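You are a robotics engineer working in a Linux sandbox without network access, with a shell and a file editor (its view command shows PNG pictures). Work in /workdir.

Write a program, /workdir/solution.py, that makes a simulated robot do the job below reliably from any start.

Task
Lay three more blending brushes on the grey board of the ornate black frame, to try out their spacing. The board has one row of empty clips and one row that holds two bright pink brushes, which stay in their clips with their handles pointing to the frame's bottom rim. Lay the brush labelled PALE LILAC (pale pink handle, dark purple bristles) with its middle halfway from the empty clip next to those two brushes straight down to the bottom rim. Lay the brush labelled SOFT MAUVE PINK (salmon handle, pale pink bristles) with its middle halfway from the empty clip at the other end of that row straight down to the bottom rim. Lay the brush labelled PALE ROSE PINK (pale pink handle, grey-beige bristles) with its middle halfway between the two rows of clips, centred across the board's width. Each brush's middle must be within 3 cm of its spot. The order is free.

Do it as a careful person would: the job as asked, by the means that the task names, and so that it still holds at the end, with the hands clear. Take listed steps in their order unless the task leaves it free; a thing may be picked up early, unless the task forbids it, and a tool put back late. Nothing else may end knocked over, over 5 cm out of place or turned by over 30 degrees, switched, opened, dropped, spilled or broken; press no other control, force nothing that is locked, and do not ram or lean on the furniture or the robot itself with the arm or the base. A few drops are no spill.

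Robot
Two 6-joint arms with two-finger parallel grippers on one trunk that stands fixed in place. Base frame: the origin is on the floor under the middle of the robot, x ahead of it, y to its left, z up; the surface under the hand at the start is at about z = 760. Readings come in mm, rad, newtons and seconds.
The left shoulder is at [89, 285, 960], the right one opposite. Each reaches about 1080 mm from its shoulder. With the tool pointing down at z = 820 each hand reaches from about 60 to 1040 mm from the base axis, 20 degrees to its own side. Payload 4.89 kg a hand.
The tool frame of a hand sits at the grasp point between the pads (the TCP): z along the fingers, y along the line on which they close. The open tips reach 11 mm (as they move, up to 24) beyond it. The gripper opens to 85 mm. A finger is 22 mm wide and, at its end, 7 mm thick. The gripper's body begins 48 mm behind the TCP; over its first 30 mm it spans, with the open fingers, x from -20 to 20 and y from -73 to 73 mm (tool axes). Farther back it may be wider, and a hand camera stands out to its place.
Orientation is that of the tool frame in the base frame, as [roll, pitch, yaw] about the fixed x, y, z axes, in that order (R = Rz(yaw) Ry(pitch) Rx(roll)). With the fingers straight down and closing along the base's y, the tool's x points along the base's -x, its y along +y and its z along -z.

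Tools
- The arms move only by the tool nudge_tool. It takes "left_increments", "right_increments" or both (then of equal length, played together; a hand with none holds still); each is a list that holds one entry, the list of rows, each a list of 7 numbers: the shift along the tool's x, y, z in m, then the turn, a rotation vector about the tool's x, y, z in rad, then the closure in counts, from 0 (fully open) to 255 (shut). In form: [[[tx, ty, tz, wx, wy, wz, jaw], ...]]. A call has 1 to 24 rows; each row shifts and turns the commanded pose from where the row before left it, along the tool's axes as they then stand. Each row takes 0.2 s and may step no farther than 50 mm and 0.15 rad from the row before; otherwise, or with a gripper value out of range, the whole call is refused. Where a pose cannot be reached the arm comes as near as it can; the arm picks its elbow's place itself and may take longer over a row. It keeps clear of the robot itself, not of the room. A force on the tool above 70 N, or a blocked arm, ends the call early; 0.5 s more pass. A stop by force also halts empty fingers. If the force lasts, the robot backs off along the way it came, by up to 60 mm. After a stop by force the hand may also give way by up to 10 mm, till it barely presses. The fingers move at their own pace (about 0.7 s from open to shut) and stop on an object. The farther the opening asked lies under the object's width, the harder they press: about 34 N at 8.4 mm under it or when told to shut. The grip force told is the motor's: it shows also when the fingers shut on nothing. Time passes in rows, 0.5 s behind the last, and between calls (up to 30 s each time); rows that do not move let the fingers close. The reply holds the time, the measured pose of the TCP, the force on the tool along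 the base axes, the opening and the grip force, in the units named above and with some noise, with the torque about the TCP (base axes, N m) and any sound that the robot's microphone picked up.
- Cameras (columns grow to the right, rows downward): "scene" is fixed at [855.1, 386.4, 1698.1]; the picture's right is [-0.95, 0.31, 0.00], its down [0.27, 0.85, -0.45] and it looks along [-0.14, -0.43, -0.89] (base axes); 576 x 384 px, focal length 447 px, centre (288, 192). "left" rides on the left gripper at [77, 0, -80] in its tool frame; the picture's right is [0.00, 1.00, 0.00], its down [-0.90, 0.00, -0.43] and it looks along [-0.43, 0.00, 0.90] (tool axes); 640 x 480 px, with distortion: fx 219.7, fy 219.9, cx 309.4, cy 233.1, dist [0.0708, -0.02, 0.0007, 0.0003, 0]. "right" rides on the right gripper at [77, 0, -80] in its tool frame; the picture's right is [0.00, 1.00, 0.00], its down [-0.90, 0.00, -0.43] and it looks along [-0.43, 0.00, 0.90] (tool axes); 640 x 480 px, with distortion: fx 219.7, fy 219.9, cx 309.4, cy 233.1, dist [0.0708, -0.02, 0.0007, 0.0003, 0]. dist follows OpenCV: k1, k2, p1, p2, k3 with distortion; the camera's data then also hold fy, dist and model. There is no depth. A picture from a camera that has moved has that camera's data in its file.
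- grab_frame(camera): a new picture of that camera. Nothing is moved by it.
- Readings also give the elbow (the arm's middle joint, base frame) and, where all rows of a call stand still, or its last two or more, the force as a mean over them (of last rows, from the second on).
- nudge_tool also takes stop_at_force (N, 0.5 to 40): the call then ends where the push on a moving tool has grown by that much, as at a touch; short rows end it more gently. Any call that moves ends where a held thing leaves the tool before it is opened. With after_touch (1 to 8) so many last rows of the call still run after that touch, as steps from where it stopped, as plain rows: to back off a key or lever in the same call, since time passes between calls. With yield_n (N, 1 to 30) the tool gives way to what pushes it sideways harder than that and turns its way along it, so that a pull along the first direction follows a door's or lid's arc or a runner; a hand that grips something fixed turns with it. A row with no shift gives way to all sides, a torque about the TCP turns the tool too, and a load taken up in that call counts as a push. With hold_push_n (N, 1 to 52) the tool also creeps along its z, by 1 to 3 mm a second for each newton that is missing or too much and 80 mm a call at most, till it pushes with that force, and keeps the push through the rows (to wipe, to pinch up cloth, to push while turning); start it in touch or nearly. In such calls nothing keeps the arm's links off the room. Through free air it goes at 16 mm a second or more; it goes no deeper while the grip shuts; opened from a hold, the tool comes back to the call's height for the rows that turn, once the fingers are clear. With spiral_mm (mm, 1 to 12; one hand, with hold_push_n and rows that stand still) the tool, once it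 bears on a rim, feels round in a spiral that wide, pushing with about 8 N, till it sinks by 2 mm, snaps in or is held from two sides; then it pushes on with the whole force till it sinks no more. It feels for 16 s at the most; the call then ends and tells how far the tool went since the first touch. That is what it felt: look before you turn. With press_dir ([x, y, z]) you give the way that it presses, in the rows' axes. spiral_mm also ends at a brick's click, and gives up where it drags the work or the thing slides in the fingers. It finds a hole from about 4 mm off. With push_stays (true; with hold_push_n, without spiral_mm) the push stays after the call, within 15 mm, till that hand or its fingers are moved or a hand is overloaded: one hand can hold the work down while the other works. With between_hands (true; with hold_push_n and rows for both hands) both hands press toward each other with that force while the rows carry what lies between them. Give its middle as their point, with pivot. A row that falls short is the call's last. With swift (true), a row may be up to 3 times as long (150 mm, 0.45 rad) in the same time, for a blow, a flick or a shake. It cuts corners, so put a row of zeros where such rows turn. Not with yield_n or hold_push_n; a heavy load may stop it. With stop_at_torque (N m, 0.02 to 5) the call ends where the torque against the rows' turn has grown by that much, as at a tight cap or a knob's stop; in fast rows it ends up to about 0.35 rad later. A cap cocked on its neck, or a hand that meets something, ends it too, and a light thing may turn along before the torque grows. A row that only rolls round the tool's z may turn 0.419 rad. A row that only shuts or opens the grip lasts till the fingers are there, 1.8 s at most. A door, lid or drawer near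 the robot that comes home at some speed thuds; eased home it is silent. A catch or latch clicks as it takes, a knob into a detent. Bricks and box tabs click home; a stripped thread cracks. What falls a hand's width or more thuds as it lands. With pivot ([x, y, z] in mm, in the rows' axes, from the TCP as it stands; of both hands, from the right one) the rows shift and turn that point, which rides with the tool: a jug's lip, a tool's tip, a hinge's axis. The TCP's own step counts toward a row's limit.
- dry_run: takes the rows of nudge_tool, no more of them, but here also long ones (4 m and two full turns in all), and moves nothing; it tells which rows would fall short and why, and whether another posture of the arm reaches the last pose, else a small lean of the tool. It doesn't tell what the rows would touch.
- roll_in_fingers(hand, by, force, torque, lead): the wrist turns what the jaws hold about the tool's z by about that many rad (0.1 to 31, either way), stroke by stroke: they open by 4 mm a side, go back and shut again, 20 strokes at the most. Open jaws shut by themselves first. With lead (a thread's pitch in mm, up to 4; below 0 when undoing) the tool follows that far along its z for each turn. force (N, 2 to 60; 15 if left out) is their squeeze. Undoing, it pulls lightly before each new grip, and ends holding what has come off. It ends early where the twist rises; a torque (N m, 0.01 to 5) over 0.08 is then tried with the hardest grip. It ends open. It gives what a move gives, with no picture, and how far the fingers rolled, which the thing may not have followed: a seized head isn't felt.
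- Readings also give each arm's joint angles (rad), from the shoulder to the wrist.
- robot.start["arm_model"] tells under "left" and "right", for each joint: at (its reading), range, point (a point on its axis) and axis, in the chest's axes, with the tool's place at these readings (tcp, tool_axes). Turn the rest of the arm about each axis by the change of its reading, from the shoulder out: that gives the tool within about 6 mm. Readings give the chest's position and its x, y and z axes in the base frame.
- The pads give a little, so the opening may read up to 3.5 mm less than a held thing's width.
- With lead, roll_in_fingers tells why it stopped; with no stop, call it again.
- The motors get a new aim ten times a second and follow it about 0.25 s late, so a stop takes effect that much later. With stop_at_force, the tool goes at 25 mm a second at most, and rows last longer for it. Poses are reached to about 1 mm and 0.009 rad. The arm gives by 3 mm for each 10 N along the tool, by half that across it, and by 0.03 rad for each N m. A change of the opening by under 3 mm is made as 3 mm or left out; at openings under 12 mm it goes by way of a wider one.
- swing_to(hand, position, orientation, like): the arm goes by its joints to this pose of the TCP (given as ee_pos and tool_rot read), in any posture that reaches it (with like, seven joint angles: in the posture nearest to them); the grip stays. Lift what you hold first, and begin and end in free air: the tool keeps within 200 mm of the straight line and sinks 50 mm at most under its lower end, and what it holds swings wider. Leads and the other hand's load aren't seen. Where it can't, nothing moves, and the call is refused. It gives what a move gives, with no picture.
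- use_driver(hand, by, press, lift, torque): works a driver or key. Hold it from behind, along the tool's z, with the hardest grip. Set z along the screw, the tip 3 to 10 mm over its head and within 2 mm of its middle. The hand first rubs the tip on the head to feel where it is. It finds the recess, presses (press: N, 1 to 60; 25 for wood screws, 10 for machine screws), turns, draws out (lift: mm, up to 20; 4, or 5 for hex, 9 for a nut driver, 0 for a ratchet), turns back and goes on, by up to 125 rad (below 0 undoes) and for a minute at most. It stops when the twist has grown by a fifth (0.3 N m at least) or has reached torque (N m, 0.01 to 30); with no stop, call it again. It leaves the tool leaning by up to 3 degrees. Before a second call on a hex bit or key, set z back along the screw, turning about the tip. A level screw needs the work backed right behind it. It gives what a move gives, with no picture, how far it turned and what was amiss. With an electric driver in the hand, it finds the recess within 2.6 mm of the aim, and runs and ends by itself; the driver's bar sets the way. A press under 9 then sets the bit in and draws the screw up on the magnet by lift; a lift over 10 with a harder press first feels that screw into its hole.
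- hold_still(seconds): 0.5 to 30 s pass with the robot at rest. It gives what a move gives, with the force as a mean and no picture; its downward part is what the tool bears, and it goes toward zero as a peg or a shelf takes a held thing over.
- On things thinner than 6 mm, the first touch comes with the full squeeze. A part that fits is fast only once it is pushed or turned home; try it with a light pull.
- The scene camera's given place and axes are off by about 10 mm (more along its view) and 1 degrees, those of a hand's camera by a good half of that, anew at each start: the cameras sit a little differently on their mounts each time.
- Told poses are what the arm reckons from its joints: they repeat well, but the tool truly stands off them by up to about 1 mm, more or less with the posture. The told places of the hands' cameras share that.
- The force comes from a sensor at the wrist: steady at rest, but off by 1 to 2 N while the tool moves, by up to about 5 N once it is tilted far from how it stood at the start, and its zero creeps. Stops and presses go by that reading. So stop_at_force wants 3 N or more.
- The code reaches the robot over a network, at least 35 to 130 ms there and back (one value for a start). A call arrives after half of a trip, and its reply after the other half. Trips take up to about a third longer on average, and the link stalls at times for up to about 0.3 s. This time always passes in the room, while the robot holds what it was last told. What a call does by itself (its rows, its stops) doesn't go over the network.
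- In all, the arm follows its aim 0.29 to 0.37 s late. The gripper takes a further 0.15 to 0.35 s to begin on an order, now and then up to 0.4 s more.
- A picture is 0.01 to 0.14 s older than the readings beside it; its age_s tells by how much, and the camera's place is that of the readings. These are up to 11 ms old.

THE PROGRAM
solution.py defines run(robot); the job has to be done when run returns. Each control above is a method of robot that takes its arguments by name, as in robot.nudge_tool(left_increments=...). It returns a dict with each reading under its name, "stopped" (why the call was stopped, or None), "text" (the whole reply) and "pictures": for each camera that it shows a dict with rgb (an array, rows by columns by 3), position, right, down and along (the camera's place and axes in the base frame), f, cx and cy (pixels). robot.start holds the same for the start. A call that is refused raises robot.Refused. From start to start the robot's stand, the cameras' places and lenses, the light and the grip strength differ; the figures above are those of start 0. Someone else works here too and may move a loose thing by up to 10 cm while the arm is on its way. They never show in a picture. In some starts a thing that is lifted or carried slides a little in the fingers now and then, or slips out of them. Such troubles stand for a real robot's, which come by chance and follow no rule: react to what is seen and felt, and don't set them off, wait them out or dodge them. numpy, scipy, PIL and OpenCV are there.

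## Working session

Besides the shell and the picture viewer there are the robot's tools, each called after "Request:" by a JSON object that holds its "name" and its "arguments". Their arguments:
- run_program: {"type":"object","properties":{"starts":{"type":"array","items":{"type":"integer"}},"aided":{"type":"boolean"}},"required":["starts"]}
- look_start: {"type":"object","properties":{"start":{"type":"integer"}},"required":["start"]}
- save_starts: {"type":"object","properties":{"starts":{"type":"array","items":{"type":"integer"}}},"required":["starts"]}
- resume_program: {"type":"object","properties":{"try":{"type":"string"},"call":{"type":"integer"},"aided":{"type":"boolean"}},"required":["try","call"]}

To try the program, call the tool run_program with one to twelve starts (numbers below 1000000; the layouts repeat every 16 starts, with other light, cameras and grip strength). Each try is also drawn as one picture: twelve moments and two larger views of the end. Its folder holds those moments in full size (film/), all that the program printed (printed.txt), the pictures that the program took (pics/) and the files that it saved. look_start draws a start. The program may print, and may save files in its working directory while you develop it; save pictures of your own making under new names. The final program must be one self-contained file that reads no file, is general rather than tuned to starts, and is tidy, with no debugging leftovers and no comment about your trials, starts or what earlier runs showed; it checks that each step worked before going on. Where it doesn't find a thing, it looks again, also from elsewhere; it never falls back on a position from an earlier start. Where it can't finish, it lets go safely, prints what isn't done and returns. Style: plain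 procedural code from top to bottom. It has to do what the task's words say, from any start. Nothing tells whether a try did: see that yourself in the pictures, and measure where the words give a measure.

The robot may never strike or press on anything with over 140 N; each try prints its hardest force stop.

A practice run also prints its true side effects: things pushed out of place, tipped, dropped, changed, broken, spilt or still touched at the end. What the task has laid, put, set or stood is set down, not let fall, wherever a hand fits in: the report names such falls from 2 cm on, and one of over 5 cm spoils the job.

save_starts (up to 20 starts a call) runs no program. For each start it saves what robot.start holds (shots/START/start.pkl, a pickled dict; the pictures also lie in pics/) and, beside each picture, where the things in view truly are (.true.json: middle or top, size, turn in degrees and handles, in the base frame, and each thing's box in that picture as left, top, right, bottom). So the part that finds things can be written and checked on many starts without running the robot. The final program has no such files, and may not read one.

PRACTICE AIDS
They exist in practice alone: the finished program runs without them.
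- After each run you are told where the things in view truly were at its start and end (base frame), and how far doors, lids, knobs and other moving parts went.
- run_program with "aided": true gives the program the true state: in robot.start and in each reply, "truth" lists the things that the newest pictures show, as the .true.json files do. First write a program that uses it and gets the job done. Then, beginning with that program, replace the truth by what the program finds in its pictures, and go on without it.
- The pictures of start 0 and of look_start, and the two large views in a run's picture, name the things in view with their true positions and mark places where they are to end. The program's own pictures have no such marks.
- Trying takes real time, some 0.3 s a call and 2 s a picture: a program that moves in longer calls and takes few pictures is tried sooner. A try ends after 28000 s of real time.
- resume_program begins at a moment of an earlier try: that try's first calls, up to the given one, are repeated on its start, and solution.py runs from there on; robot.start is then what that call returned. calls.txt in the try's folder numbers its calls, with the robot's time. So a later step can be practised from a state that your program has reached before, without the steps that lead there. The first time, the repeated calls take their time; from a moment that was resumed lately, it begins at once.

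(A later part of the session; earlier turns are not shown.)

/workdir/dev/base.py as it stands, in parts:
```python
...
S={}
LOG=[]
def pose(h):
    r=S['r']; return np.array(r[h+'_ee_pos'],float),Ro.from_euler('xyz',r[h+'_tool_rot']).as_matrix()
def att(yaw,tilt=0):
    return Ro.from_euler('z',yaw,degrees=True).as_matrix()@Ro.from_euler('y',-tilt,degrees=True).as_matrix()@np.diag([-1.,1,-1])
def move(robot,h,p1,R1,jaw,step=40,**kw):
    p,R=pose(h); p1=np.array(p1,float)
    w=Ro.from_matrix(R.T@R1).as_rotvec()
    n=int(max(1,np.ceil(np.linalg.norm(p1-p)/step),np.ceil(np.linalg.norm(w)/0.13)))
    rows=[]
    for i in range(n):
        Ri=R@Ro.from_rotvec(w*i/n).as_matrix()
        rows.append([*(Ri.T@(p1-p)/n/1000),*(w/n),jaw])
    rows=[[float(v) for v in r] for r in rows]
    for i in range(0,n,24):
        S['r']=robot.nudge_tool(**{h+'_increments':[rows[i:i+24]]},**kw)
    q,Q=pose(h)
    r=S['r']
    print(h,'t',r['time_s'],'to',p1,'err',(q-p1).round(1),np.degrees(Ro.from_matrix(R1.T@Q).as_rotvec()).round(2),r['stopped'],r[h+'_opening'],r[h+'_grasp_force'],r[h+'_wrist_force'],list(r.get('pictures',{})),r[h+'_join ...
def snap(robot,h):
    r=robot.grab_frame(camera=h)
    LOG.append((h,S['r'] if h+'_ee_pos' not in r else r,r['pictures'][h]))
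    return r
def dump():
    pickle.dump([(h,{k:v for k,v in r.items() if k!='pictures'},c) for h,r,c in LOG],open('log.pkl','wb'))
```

View /workdir/dev/a.png

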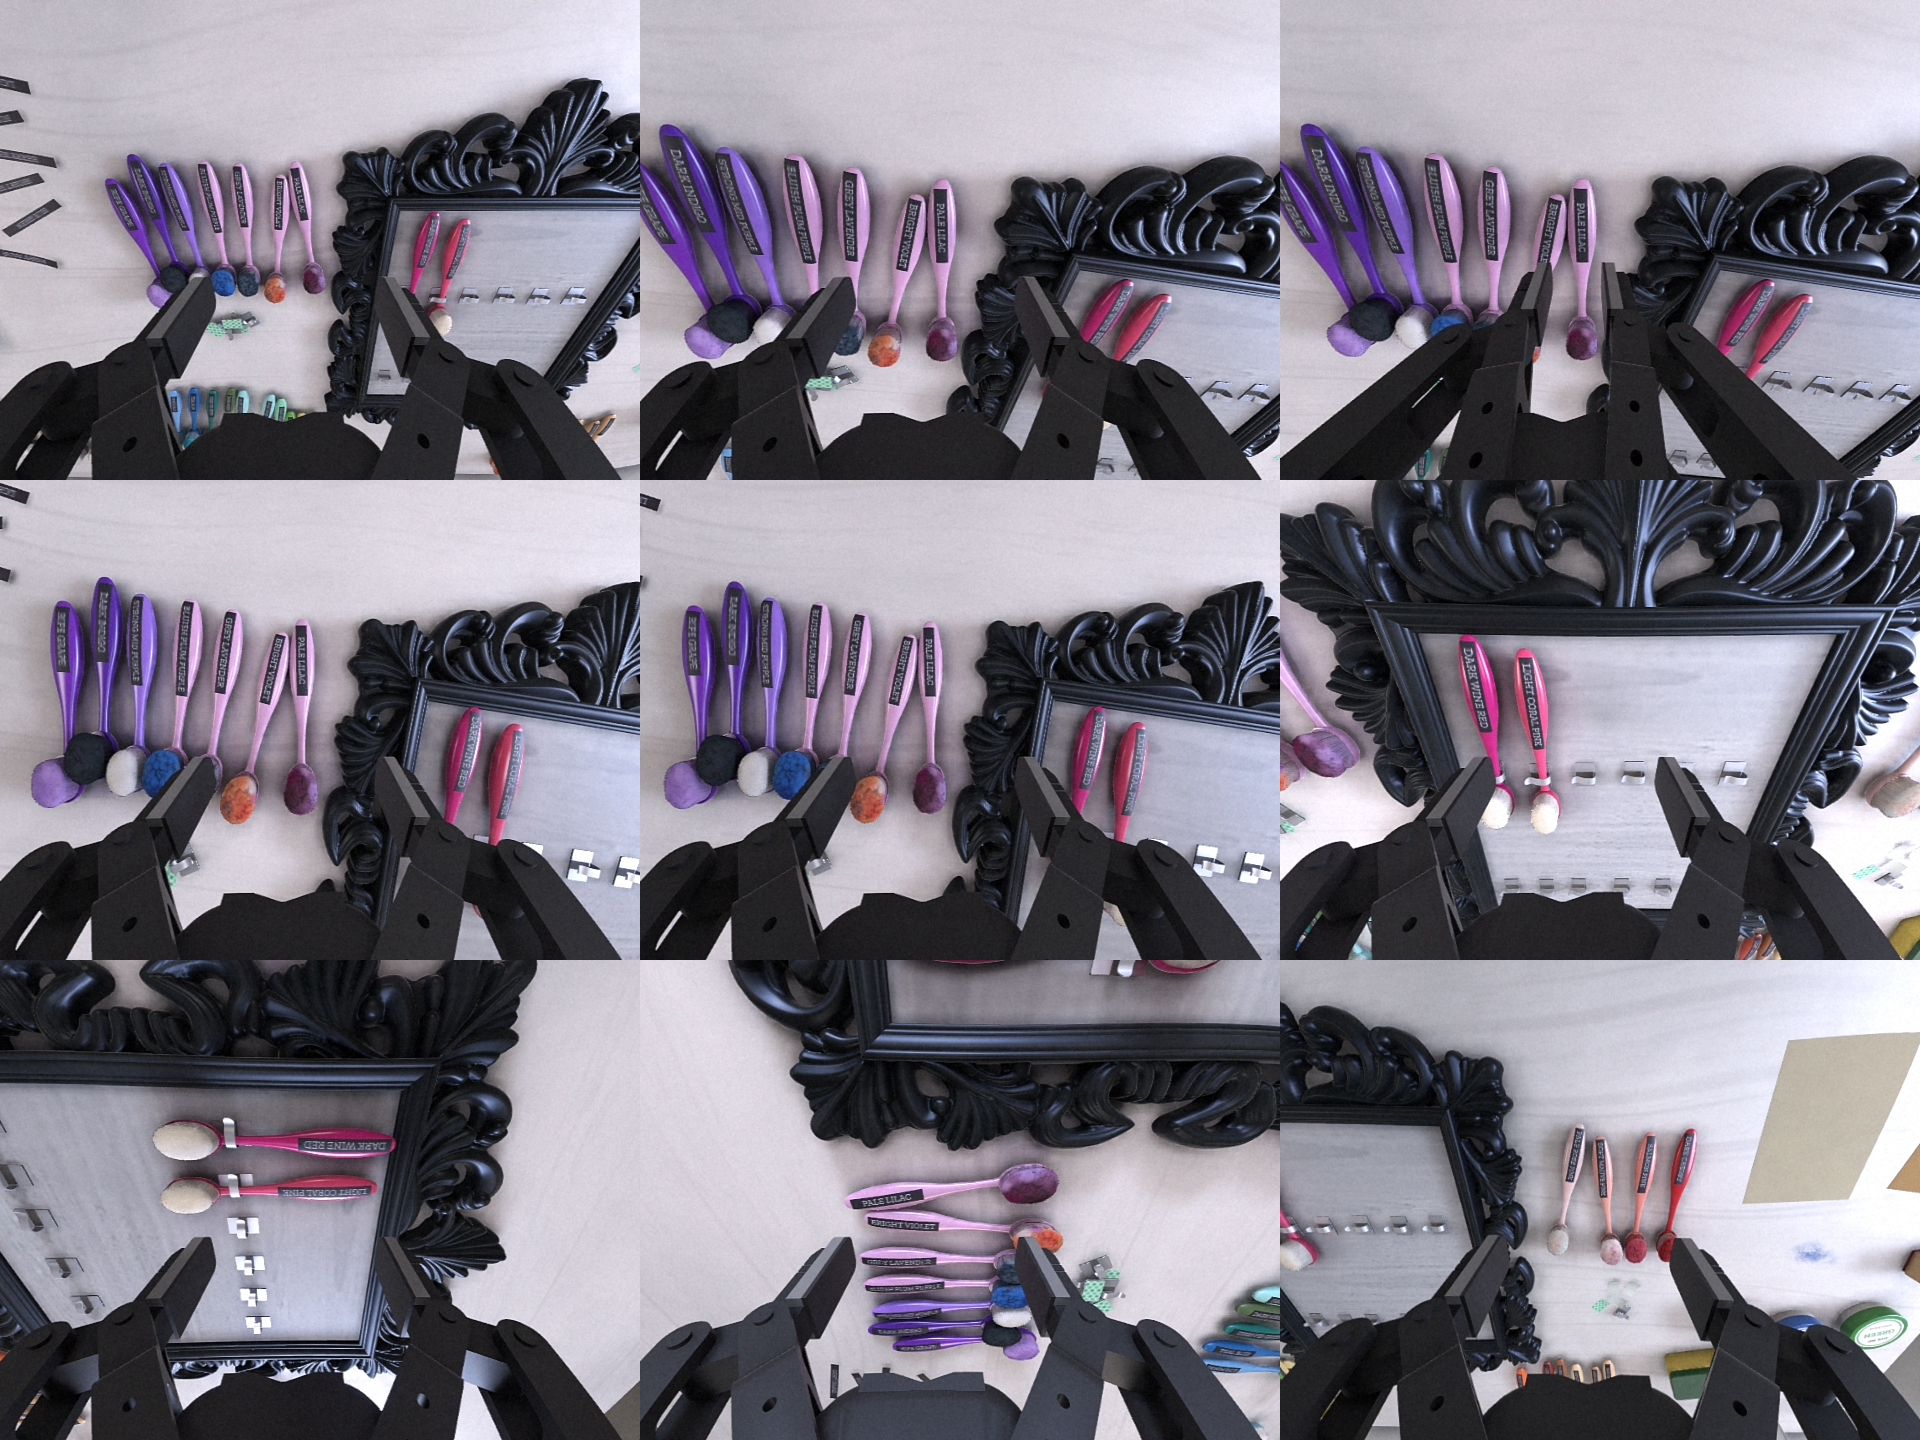

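View /workdir/dev/b.png

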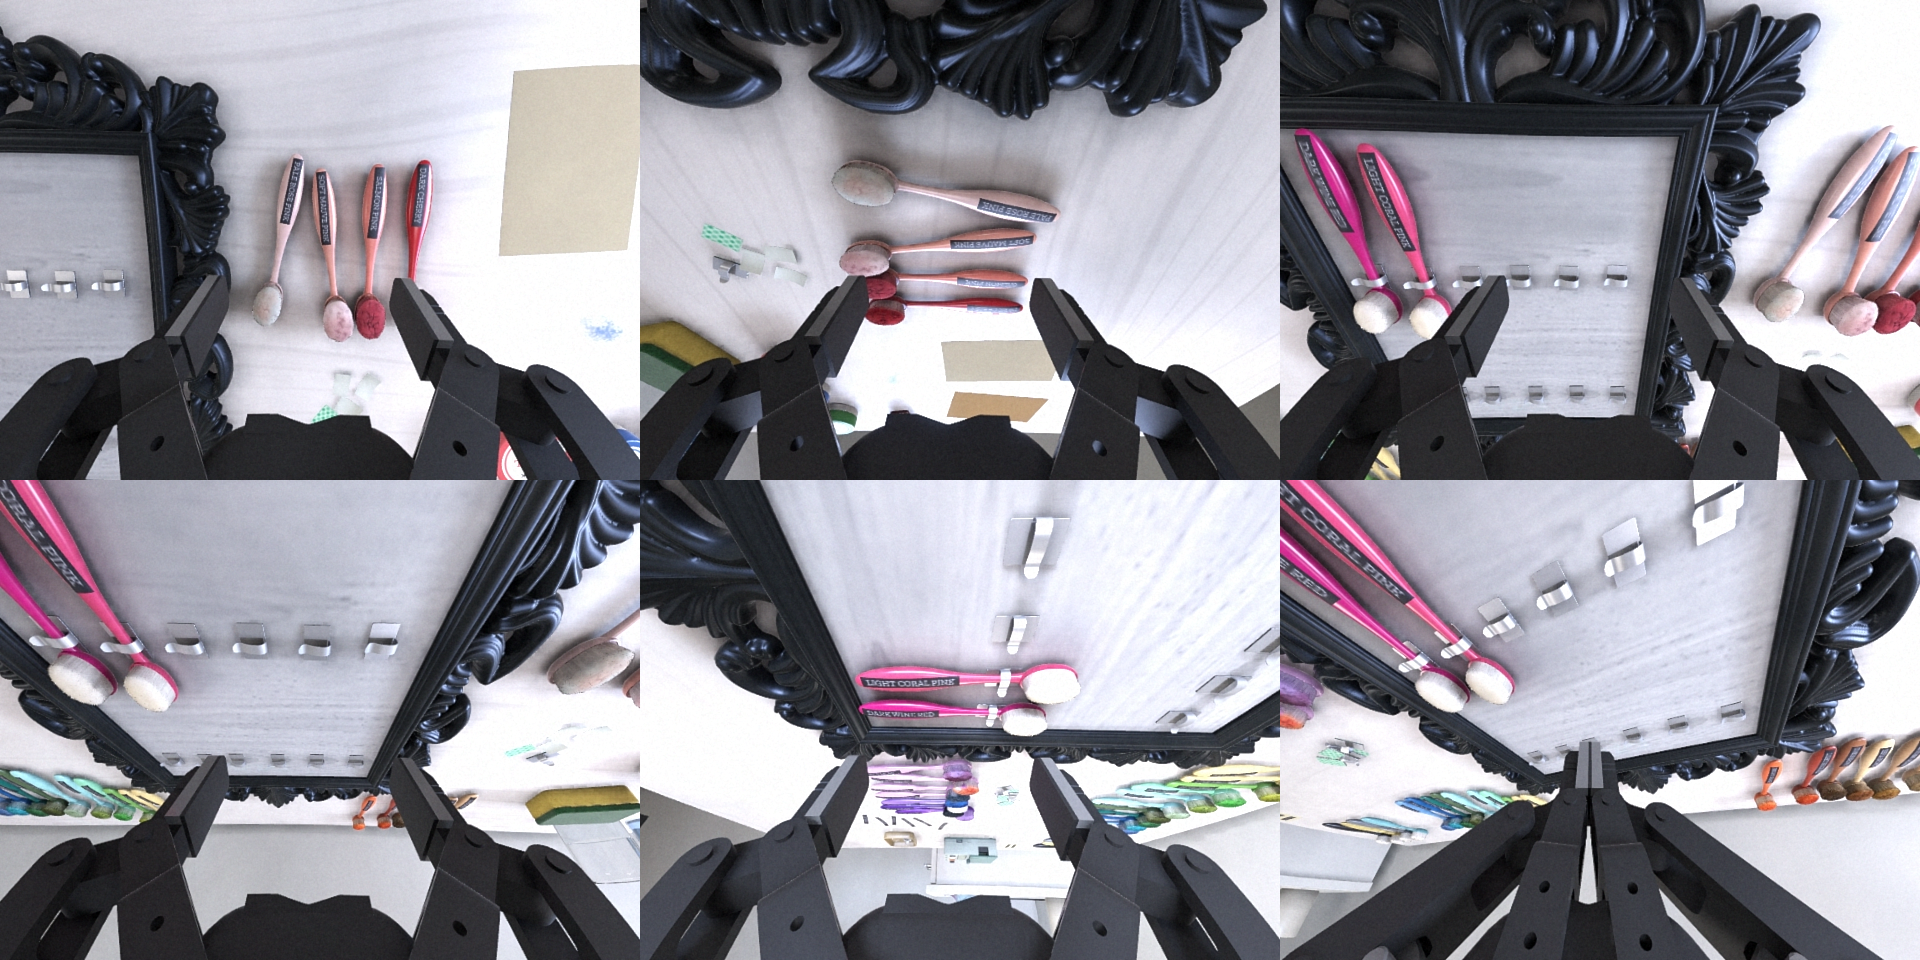

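View /workdir/runs/002_start1/film.png

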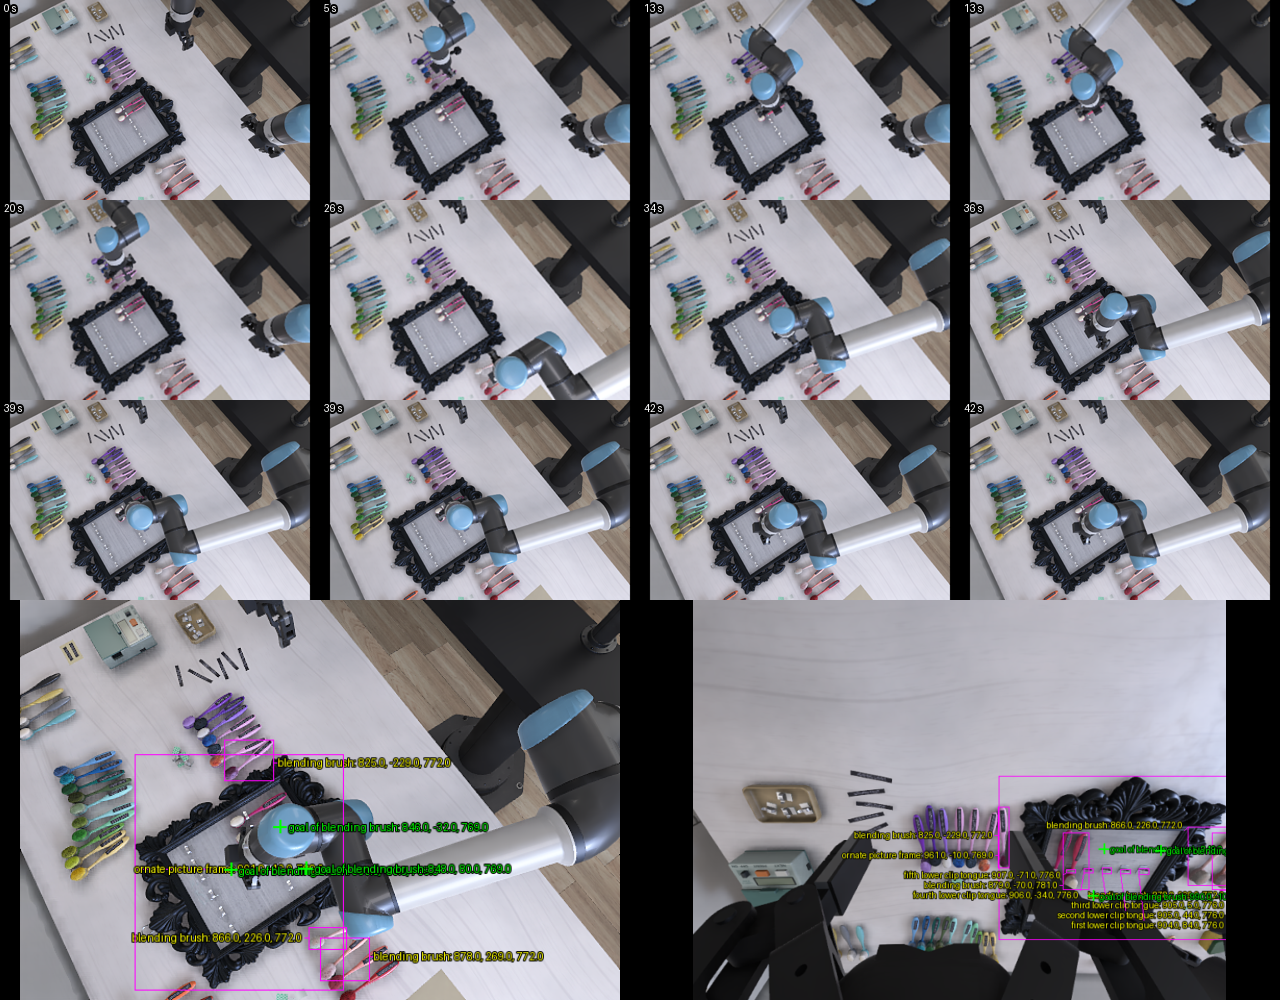

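```bash
cd /workdir; cat > dev/vis.py <<'E'
import cv2,numpy as np,pickle,itertools,time
from scipy.spatial.transform import Rotation as Ro
from scipy.optimize import least_squares
np.set_printoptions(precision=2,suppress=True,linewidth=200)
def view(c,fix=np.zeros(6)):
    R=np.array([c['right'],c['down'],c['along']]).T
    u,_,vt=np.linalg.svd(R);R=u@vt
    K=np.array([[c['f'],0,c['cx']],[0,c.get('fy',c['f']),c['cy']],[0,0,1]])
    return dict(rgb=c['rgb'],p=np.array(c['position'])+R@fix[:3],R=R@Ro.from_rotvec(fix[3:]).as_matrix(),K=K,d=np.array(c.get('dist',np.zeros(5)),float))
def project(v,P):
    q=(P-v['p'])@v['R'];z=np.maximum(q[...,2],1e-3);x=q[...,0]/z;y=q[...,1]/z
    r2=x*x+y*y;k1,k2,p1,p2,k3=v['d'];g=1+k1*r2+k2*r2*r2
    u=x*g+2*p1*x*y+p2*(r2+2*x*x);w=y*g+p1*(r2+2*y*y)+2*p2*x*y
    K=v['K'];o=np.stack([u*K[0,0]+K[0,2],w*K[1,1]+K[1,2]],-1);o[r2>3.3]=-99
    return o
def rays(v,px):
    n=cv2.undistortPointsIter(np.array(px,float).reshape(-1,1,2),v['K'],v['d'],None,None,(3,30,1e-6)).reshape(-1,2)
    d=np.c_[n,np.ones(len(n))]@v['R'].T
    return d/np.linalg.norm(d,axis=1)[:,None]
def grid(x0,x1,y0,y1,z,s):
    X,Y=np.meshgrid(np.arange(x0,x1,s),np.arange(y0,y1,s),indexing='ij')
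    return np.stack([X,Y,X*0+z],-1)
def ortho(v,G):
    m=project(v,G).astype(np.float32)
    return cv2.remap(v['rgb'],m,None,cv2.INTER_CUBIC),m
def feats(c):
    v=view(c);a=v['R'][:,2];q=v['p']+a*(765-v['p'][2])/a[2]
    G=grid(q[0]-260,q[0]+260,q[1]-260,q[1]+260,770,0.7)
    im,m=ortho(v,G)
    ok=(m[...,0]>5)&(m[...,0]<635)&(m[...,1]>5)&(m[...,1]<330)
    k,d=cv2.SIFT_create(1500,contrastThreshold=0.02).detectAndCompute(cv2.cvtColor(im,cv2.COLOR_RGB2GRAY),ok.astype(np.uint8))
    k=np.array([x.pt for x in k]);P=np.c_[G[0,0,0]+k[:,1]*.7,G[0,0,1]+k[:,0]*.7,np.full(len(k),770)]
    return P,project(v,P),d
def tri(pa,da,pb,db):
    n=np.cross(da,db);nn=(n*n).sum(1);b=pb-pa
    ta=(np.cross(b,db)*n).sum(1)/nn;tb=(np.cross(b,da)*n).sum(1)/nn
    return (pa+da*ta[:,None]+pb+db*tb[:,None])/2,(n@b)/np.sqrt(nn)
def calib(C,verbose=True):
    F=[feats(c) for c in C];M=[]
    for i,j in itertools.combinations(range(len(C)),2):
        if np.linalg.norm(C[i]['position']-C[j]['position'])<30: continue
        m=[(a.queryIdx,a.trainIdx) for a,b in cv2.BFMatcher().knnMatch(F[i][2],F[j][2],k=2) if a.distance<.8*b.distance]
        m=np.array([x for x in m if np.linalg.norm(F[i][0][x[0]]-F[j][0][x[1]])<35])
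        if len(m)>5: M.append((i,j,F[i][1][m[:,0]],F[j][1][m[:,1]]))
    def res(x,pts=False):
        V=[view(c,x) for c in C]
        o=[tri(V[i]['p'],rays(V[i],a),V[j]['p'],rays(V[j],b)) for i,j,a,b in M]
        if pts: return np.vstack([a[0] for a in o]),np.concatenate([a[1] for a in o])
        return np.concatenate([a[1] for a in o]+[x/np.array([5,5,5,.01,.01,.01])*.1])
    x=np.zeros(6)
    for s in (3,1,.4): r=least_squares(res,x,loss='cauchy',f_scale=s,x_scale=[1,1,1,.003,.003,.003]);x=r.x
    if verbose: print(sum(len(m[2]) for m in M),x[:3],np.degrees(x[3:]),np.median(abs(r.fun)))
    return x,res(x,True)
E
cat > dev/m5.py <<'E'
from vis import *
L=pickle.load(open('runs/002_start1/log.pkl','rb'))
V=[];PP=[]
for hand in ('right','left'):
    C=[c for h,r,c in L if h==hand]
    x,(P,e)=calib(C);PP.append(P[abs(e)<.5]);V+=[view(c,x) for c in C]
    calib(C[::2]);calib(C[1::2])
pickle.dump(V,open('dev/V.pkl','wb'))
P=np.vstack(PP);print(np.histogram(P[:,2],np.arange(750,800,2)))
a=ortho(V[3],grid(730,930,-310,-160,768,.25))[0];b=ortho(V[7],grid(730,930,-310,-160,768,.25))[0];c=ortho(V[9],grid(770,970,180,330,768,.25))[0]
cv2.imwrite('dev/a.png',np.hstack([a,b,c])[:,:,::-1])
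a=ortho(V[5],grid(740,1120,-170,150,769,.4))[0];b=ortho(V[6],grid(740,1120,-170,150,769,.4))[0]
cv2.imwrite('dev/b.png',np.hstack([a,b])[:,:,::-1])
E
python3 dev/m5.py
```

```text
1222 [ 5.7   0.41 -2.89] [-0.11  0.73 -0.18] 0.357463979517457
370 [ 6.46 -0.7  -2.56] [-0.26  0.63  0.17] 0.31065736964376883
193 [ 5.41  1.31 -3.63] [ 0.07  0.86 -0.41] 0.2797168015523979
614 [-0.5   0.81 -0.35] [ 0.01  0.06 -0.8 ] 0.3475393630716129
196 [ 0.29  2.47 -0.71] [ 0.19 -0.15 -0.83] 0.3499015218506041
54 [ 1.38 -1.75  0.49] [-0.32 -0.19 -0.88] 0.2048132234442274
(array([  1,   2,   1,   4,  17,  28,   8,  19,  51, 140, 357, 156,  72,  42,  65,  82,  22,   5,   4,   2,   0,   2,   1,   0]), array([750, 752, 754, 756, 758, 760, 762, 764, 766, 768, 770, 772, 774, 776, 778, 780, 782, 784, 786, 788, 790, 792, 794, 796, 798]))
```

View /workdir/dev/a.png

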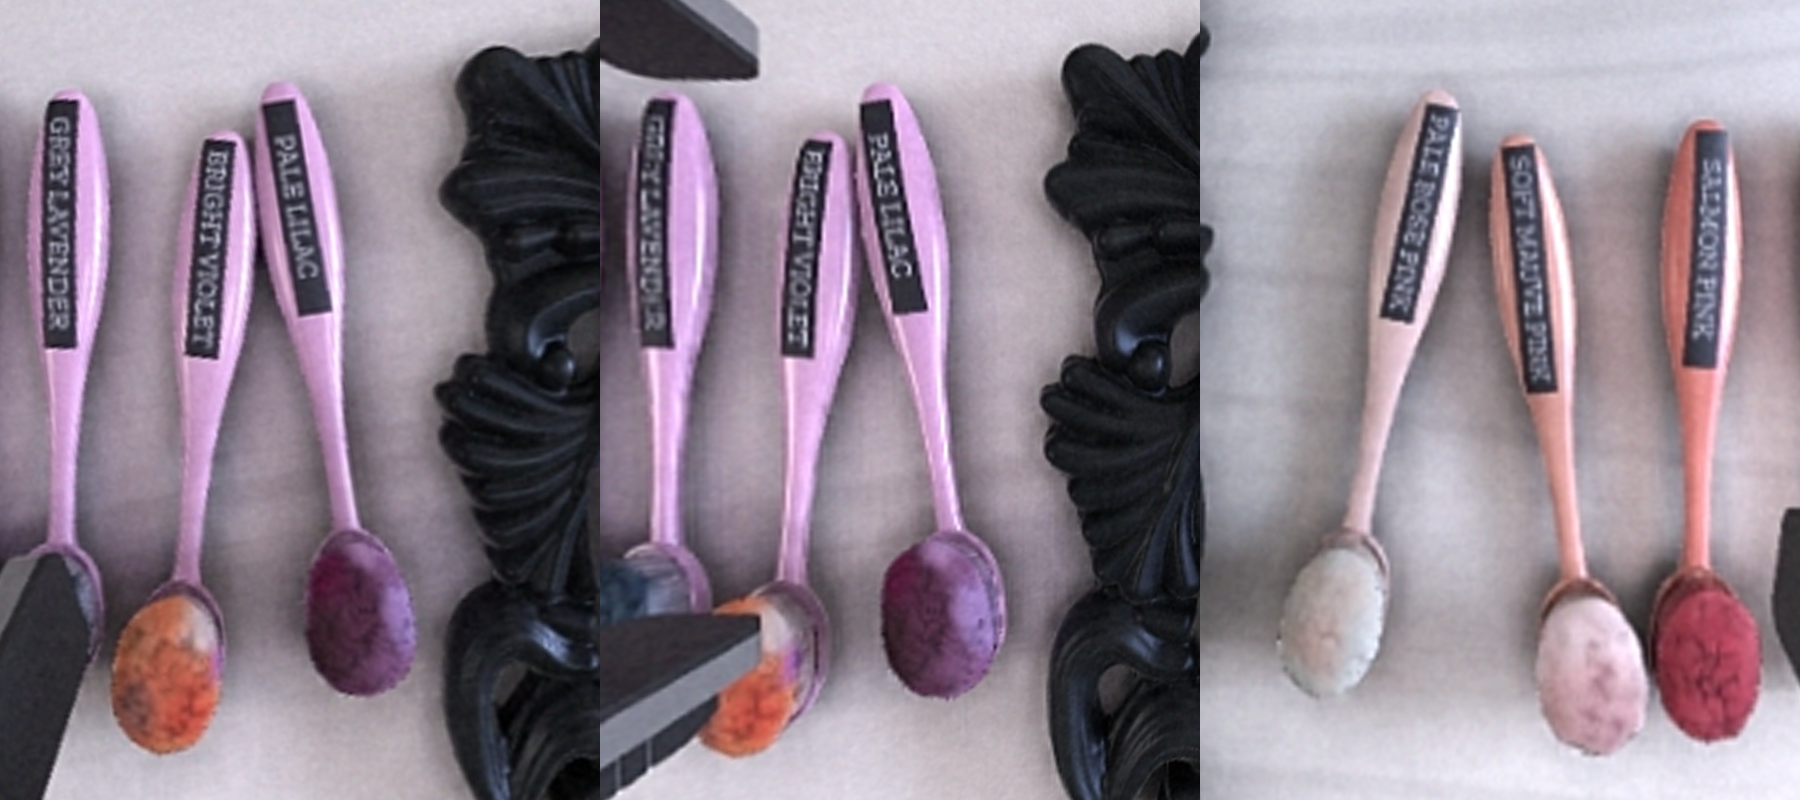

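View /workdir/dev/b.png

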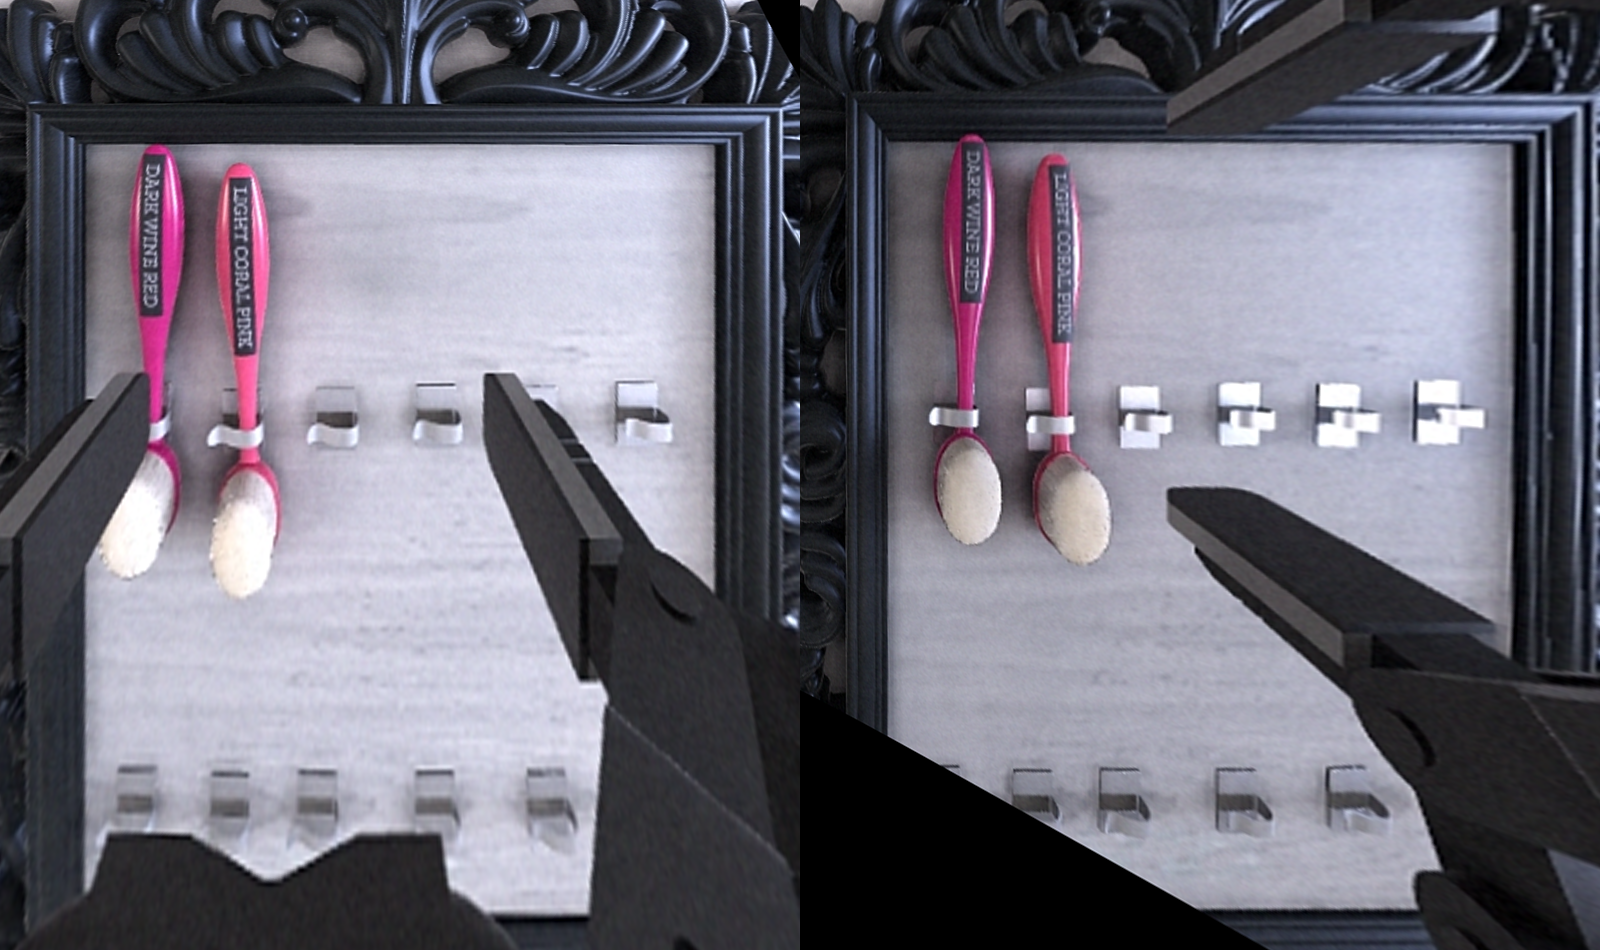

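```bash
cd /workdir; cat dev/base.py > solution.py; cat >> solution.py <<'E'
def jaw(mm): return (85-mm)*3
def true(robot,i,h):
    t=snap(robot,h)['truth']
    t=t['things'] if isinstance(t,dict) else t
    LOG[-1]=(LOG[-1][0],dict(LOG[-1][1],truth=t),LOG[-1][2])
    print('   TRUE',[(t[k]['centre'],t[k]['yaw'],t[k]['tilt'],t[k]['foot_top_z']) for k in (i,)])
    return t
def run(robot):
    S['r']=robot.start
    for h,i,tilt,s0,off,yaw2 in (('left',2,25,-2,(139,22),-25),('left',4,0,3,(24,107),-18),('right',0,0,3,(24,3),18)):
        t=true(robot,i,h);b=t[i]
        move(robot,h,[b['centre'][0]+10,b['centre'][1],900],att(0),0)
        t=true(robot,i,h);b=t[i]
        for k in range(3):
            y=b['yaw'];R=att(y,tilt);u=np.array([np.cos(np.radians(y)),np.sin(np.radians(y)),0])
            tip=np.array([*b['centre'][:2],760+11*np.sin(np.radians(tilt))])+u*s0
            p=tip-R[:,2]*24
            move(robot,h,p+[0,0,35],R,jaw(22))
            t=true(robot,i,h)
            if t[i]['centre']==b['centre']:break
            print('MOVED');b=t[i]
        move(robot,h,p+[0,0,6],R,jaw(22),step=15)
        move(robot,h,p+[0,0,-4],R,jaw(22),step=1,stop_at_force=4)
        q=pose(h)[0];dz=q[2]-p[2]
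        move(robot,h,p+[0,0,dz+1.5],R,jaw(22));true(robot,i,h)
        move(robot,h,pose(h)[0],R,255);true(robot,i,h)
        move(robot,h,p+[0,0,40],R,255,step=15);t=true(robot,i,h)
        g=np.array(t[1]['top'])+[*off,0]
        R=att(yaw2,tilt);u=np.array([np.cos(np.radians(yaw2)),np.sin(np.radians(yaw2)),0])
        p=g+[0,0,11*np.sin(np.radians(tilt))]+u*s0-R[:,2]*24
        move(robot,h,p+[0,0,31],R,255,step=25);true(robot,i,h)
        if 'sound' in S['r']['text'] or S['r']['stopped']: print(S['r']['text'])
        move(robot,h,p+[0,0,8],R,255,step=10)
        move(robot,h,p+[0,0,-4],R,255,step=1,stop_at_force=4);true(robot,i,h)
        move(robot,h,pose(h)[0],R,jaw(20));true(robot,i,h)
        move(robot,h,p+[0,0,50],R,jaw(20),step=15);true(robot,i,h);print('want',g)
        if i!=2: move(robot,h,[650,350 if h=='left' else -350,950],att(0),0)
    print(robot.dry_run(left_increments=[[[-.3,0,0,0,0,0,0],[-.2,0,0,0,0,0,0]]]))
    dump()
E
sed -i "s/,list(r.get('pictures',{})),r\[h+'_joint angles'\])/)/" solution.py dev/base.py; cp solution.py dev/aided1.py
```

```text
(no output)
```

Request:
{"name": "run_program", "arguments": {"starts": [1], "aided": true}}

```text
start 1: the program ran to its end; ended at 74 s after 69 calls; force stops 0; side effects: none; picture: runs/003_start1/film.png
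truly, at the start (base frame, mm): blending brush middle [825.0, -229.0, 772.0], turned 9.0 degrees; fourth lower clip space top [846.0, -32.0, 769.0], turned -90.0 degrees; blending brush middle [866.0, 226.0, 772.0], turned -11.0 degrees; board middle top [995.0, -10.0, 769.0], turned -90.0 degrees; blending brush middle [878.0, 269.0, 772.0], turned 8.0 degrees; lower board space top [845.0, 30.0, 769.0], turned -90.0 degrees; blank card middle [800.0, 465.0, 760.0], turned -86.0 degrees; blending brush middle [837.0, -260.0, 772.0], turned -5.0 degrees; blending brush middle [828.0, -294.0, 772.0], turned -1.0 degrees; blending brush middle [872.0, -105.0, 781.0], turned -1.0 degrees; blending brush middle [874.0, 305.0, 772.0], turned -1.0 degrees; blending brush middle [826.0, -323.0, 772.0], turned 1.0 degrees; blending brush middle [871.0, 342.0, 772.0], turned -1.0 degrees; sixth lower clip tongue middle [904.0, -108.0, 776.0], turned to -0.0 degrees (shut 0.0, open 28.0); blending brush middle [879.0, -70.0, 781.0], turned 2.0 degrees; blending brush middle [829.0, -353.0, 772.0], turned 5.0 degrees
truly, at the end (base frame, mm): blending brush middle [870.0, -29.0, 781.0], turned 17.0 degrees; fourth lower clip space top [846.0, -32.0, 769.0], turned -90.0 degrees; blending brush middle [985.0, -10.0, 781.0], turned -25.0 degrees; board middle top [995.0, -10.0, 769.0], turned -90.0 degrees; blending brush middle [869.0, 75.0, 781.0], turned -18.0 degrees; lower board space top [845.0, 30.0, 769.0], turned -90.0 degrees; label strip middle [692.0, -487.0, 760.0], its own corners [[695.0, -451.0, 761.0], [680.0, -522.0, 761.0], [689.0, -524.0, 761.0], [704.0, -452.0, 761.0]], 100% lying open; label strip middle [724.0, -502.0, 761.0], its own corners [[715.0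, -468.0, 762.0], [724.0, -537.0, 762.0], [733.0, -536.0, 762.0], [724.0, -467.0, 762.0]], 100% lying open; label strip middle [752.0, -491.0, 761.0], its own corners [[753.0, -456.0, 762.0], [742.0, -525.0, 763.0], [751.0, -526.0, 763.0], [762.0, -457.0, 762.0]], 100% lying open; blending brush middle [822.0, -379.0, 772.0], turned 4.0 degrees; blank card middle [800.0, 465.0, 760.0], turned -86.0 degrees; blending brush middle [829.0, -353.0, 772.0], turned 5.0 degrees; blending brush middle [826.0, -323.0, 772.0], turned 1.0 degrees; blending brush middle [828.0, -294.0, 772.0], turned -1.0 degrees; label strip middle [780.0, -513.0, 760.0], its own corners [[766.0, -478.0, 761.0], [785.0, -551.0, 761.0], [793.0, -548.0, 761.0], [775.0, -476.0, 761.0]], 100% lying open; blending brush middle [844.0, -403.0, 772.0], turned 7.0 degrees
truly, parts that move: sixth lower clip tongue turns from 0 (shut) to 28 (open) degrees: -0 at the start, -0 to -0 on the way, -0 at the end; third lower clip tongue turns from 0 (shut) to 28 (open) degrees: -0 at the start, -0 to -0 on the way, -0 at the end; first lower clip tongue turns from 0 (shut) to 28 (open) degrees: -0 at the start, -0 to -0 on the way, -0 at the end; second lower clip tongue turns from 0 (shut) to 28 (open) degrees: -0 at the start, -0 to -0 on the way, -0 at the end; loose clip tongue turns from 0 (shut) to 28 (open) degrees: -0 at the start, -0 to -0 on the way, -0 at the end; fourth lower clip tongue turns from 0 (shut) to 28 (open) degrees: -0 at the start, -0 to -0 on the way, -0 at the end; third upper clip tongue turns from 0 (shut) to 28 (open) degrees: -0 at the start, -0 to -0 on the way, -0 at the end; fourth upper clip tongue turns from 0 (shut) to 28 (open) degrees: -0 at the start, -0 to -0 on the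 way, -0 at the end
t_top_z': [769.0, 793.0]}, {'name': 'board middle', 'top': [995.0, -10.0, 769.0], 'size': [230.0, 80.0], 'yaw': -90.0}, {'name': 'blending brush', 'centre': [869.0, 75.0, 781.0], 'size': [149.0, 25.0, 24.0], 'yaw': -18.0, 'tilt': 0, 'foot_top_z': [769.0, 793.0]}, {'name': 'lower board space', 'top': [845.0, 30.0, 769.0], 'size': [150.0, 70.0], 'yaw': -90.0}, {'name': 'label strip', 'centre': [692.0, -487.0, 760.0], 'corners': [[704.0, -452.0, 761.0], [695.0, -451.0, 761.0], [680.0, -522.0, 761.0], [689.0, -524.0, 761.0]], 'top_z': 761.0, 'own_corners': [[695.0, -451.0, 761.0], [680.0, -522.0, 761.0], [689.0, -524.0, 761.0], [704.0, -452.0, 761.0]], 'lies_open': 1.0}, {'name': 'label strip', 'centre': [724.0, -502.0, 761.0], 'corners': [[733.0, -536.0, 762.0], [724.0, -467.0, 762.0], [715.0, -468.0, 762.0], [724.0, -537.0, 762.0]], 'top_z': 762.0, 'own_corners': [[715.0, -468.0, 762.0], [724.0, -537.0, 762.0], [733.0, -536.0, 762.0], [724.0, -467.0, 762.0]], 'lies_open': 1.0}, {'name': 'label strip', 'centre': [752.0, -491.0, 761.0], 'corners': [[762.0, -457.0, 762.0], [753.0, -456.0, 762.0], [742.0, -525.0, 763.0], [751.0, -526.0, 763.0]], 'top_z': 763.0, 'own_corners': [[753.0, -456.0, 762.0], [742.0, -525.0, 763.0], [751.0, -526.0, 763.0], [762.0, -457.0, 762.0]], 'lies_open': 1.0}, {'name': 'blending brush', 'centre': [822.0, -379.0, 772.0], 'size': [149.0, 26.0, 24.0], 'yaw': 4.0, 'tilt': 0, 'foot_top_z': [760.0, 783.0]}, {'name': 'blank card', 'centre': [800.0, 465.0, 760.0], 'size': [105.0, 148.0, 0.0], 'yaw': -86.0, 'tilt': 0, 'foot_top_z': [760.0, 760.0]}, {'name': 'blending brush', 'centre': [829.0, -353.0, 772.0], 'size': [149.0, 23.0, 24.0], 'yaw': 5.0, 'tilt': 0, 'foot_top_z': [760.0, 783.0]}, {'name': 'blending brush', 'centre': [826.0, -323.0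, 772.0], 'size': [149.0, 26.0, 24.0], 'yaw': 1.0, 'tilt': 0, 'foot_top_z': [760.0, 783.0]}, {'name': 'blending brush', 'centre': [828.0, -294.0, 772.0], 'size': [149.0, 24.0, 24.0], 'yaw': -1.0, 'tilt': 0, 'foot_top_z': [760.0, 783.0]}, {'name': 'label strip', 'centre': [780.0, -513.0, 760.0], 'corners': [[793.0, -548.0, 761.0], [775.0, -476.0, 761.0], [766.0, -478.0, 761.0], [785.0, -551.0, 761.0]], 'top_z': 761.0, 'own_corners': [[766.0, -478.0, 761.0], [785.0, -551.0, 761.0], [793.0, -548.0, 761.0], [775.0, -476.0, 761.0]], 'lies_open': 1.0}, {'name': 'blending brush', 'centre': [844.0, -403.0, 772.0], 'size': [149.0, 23.0, 24.0], 'yaw': 7.0, 'tilt': 0, 'foot_top_z': [760.0, 783.0]}], 'pictures': {}}
```

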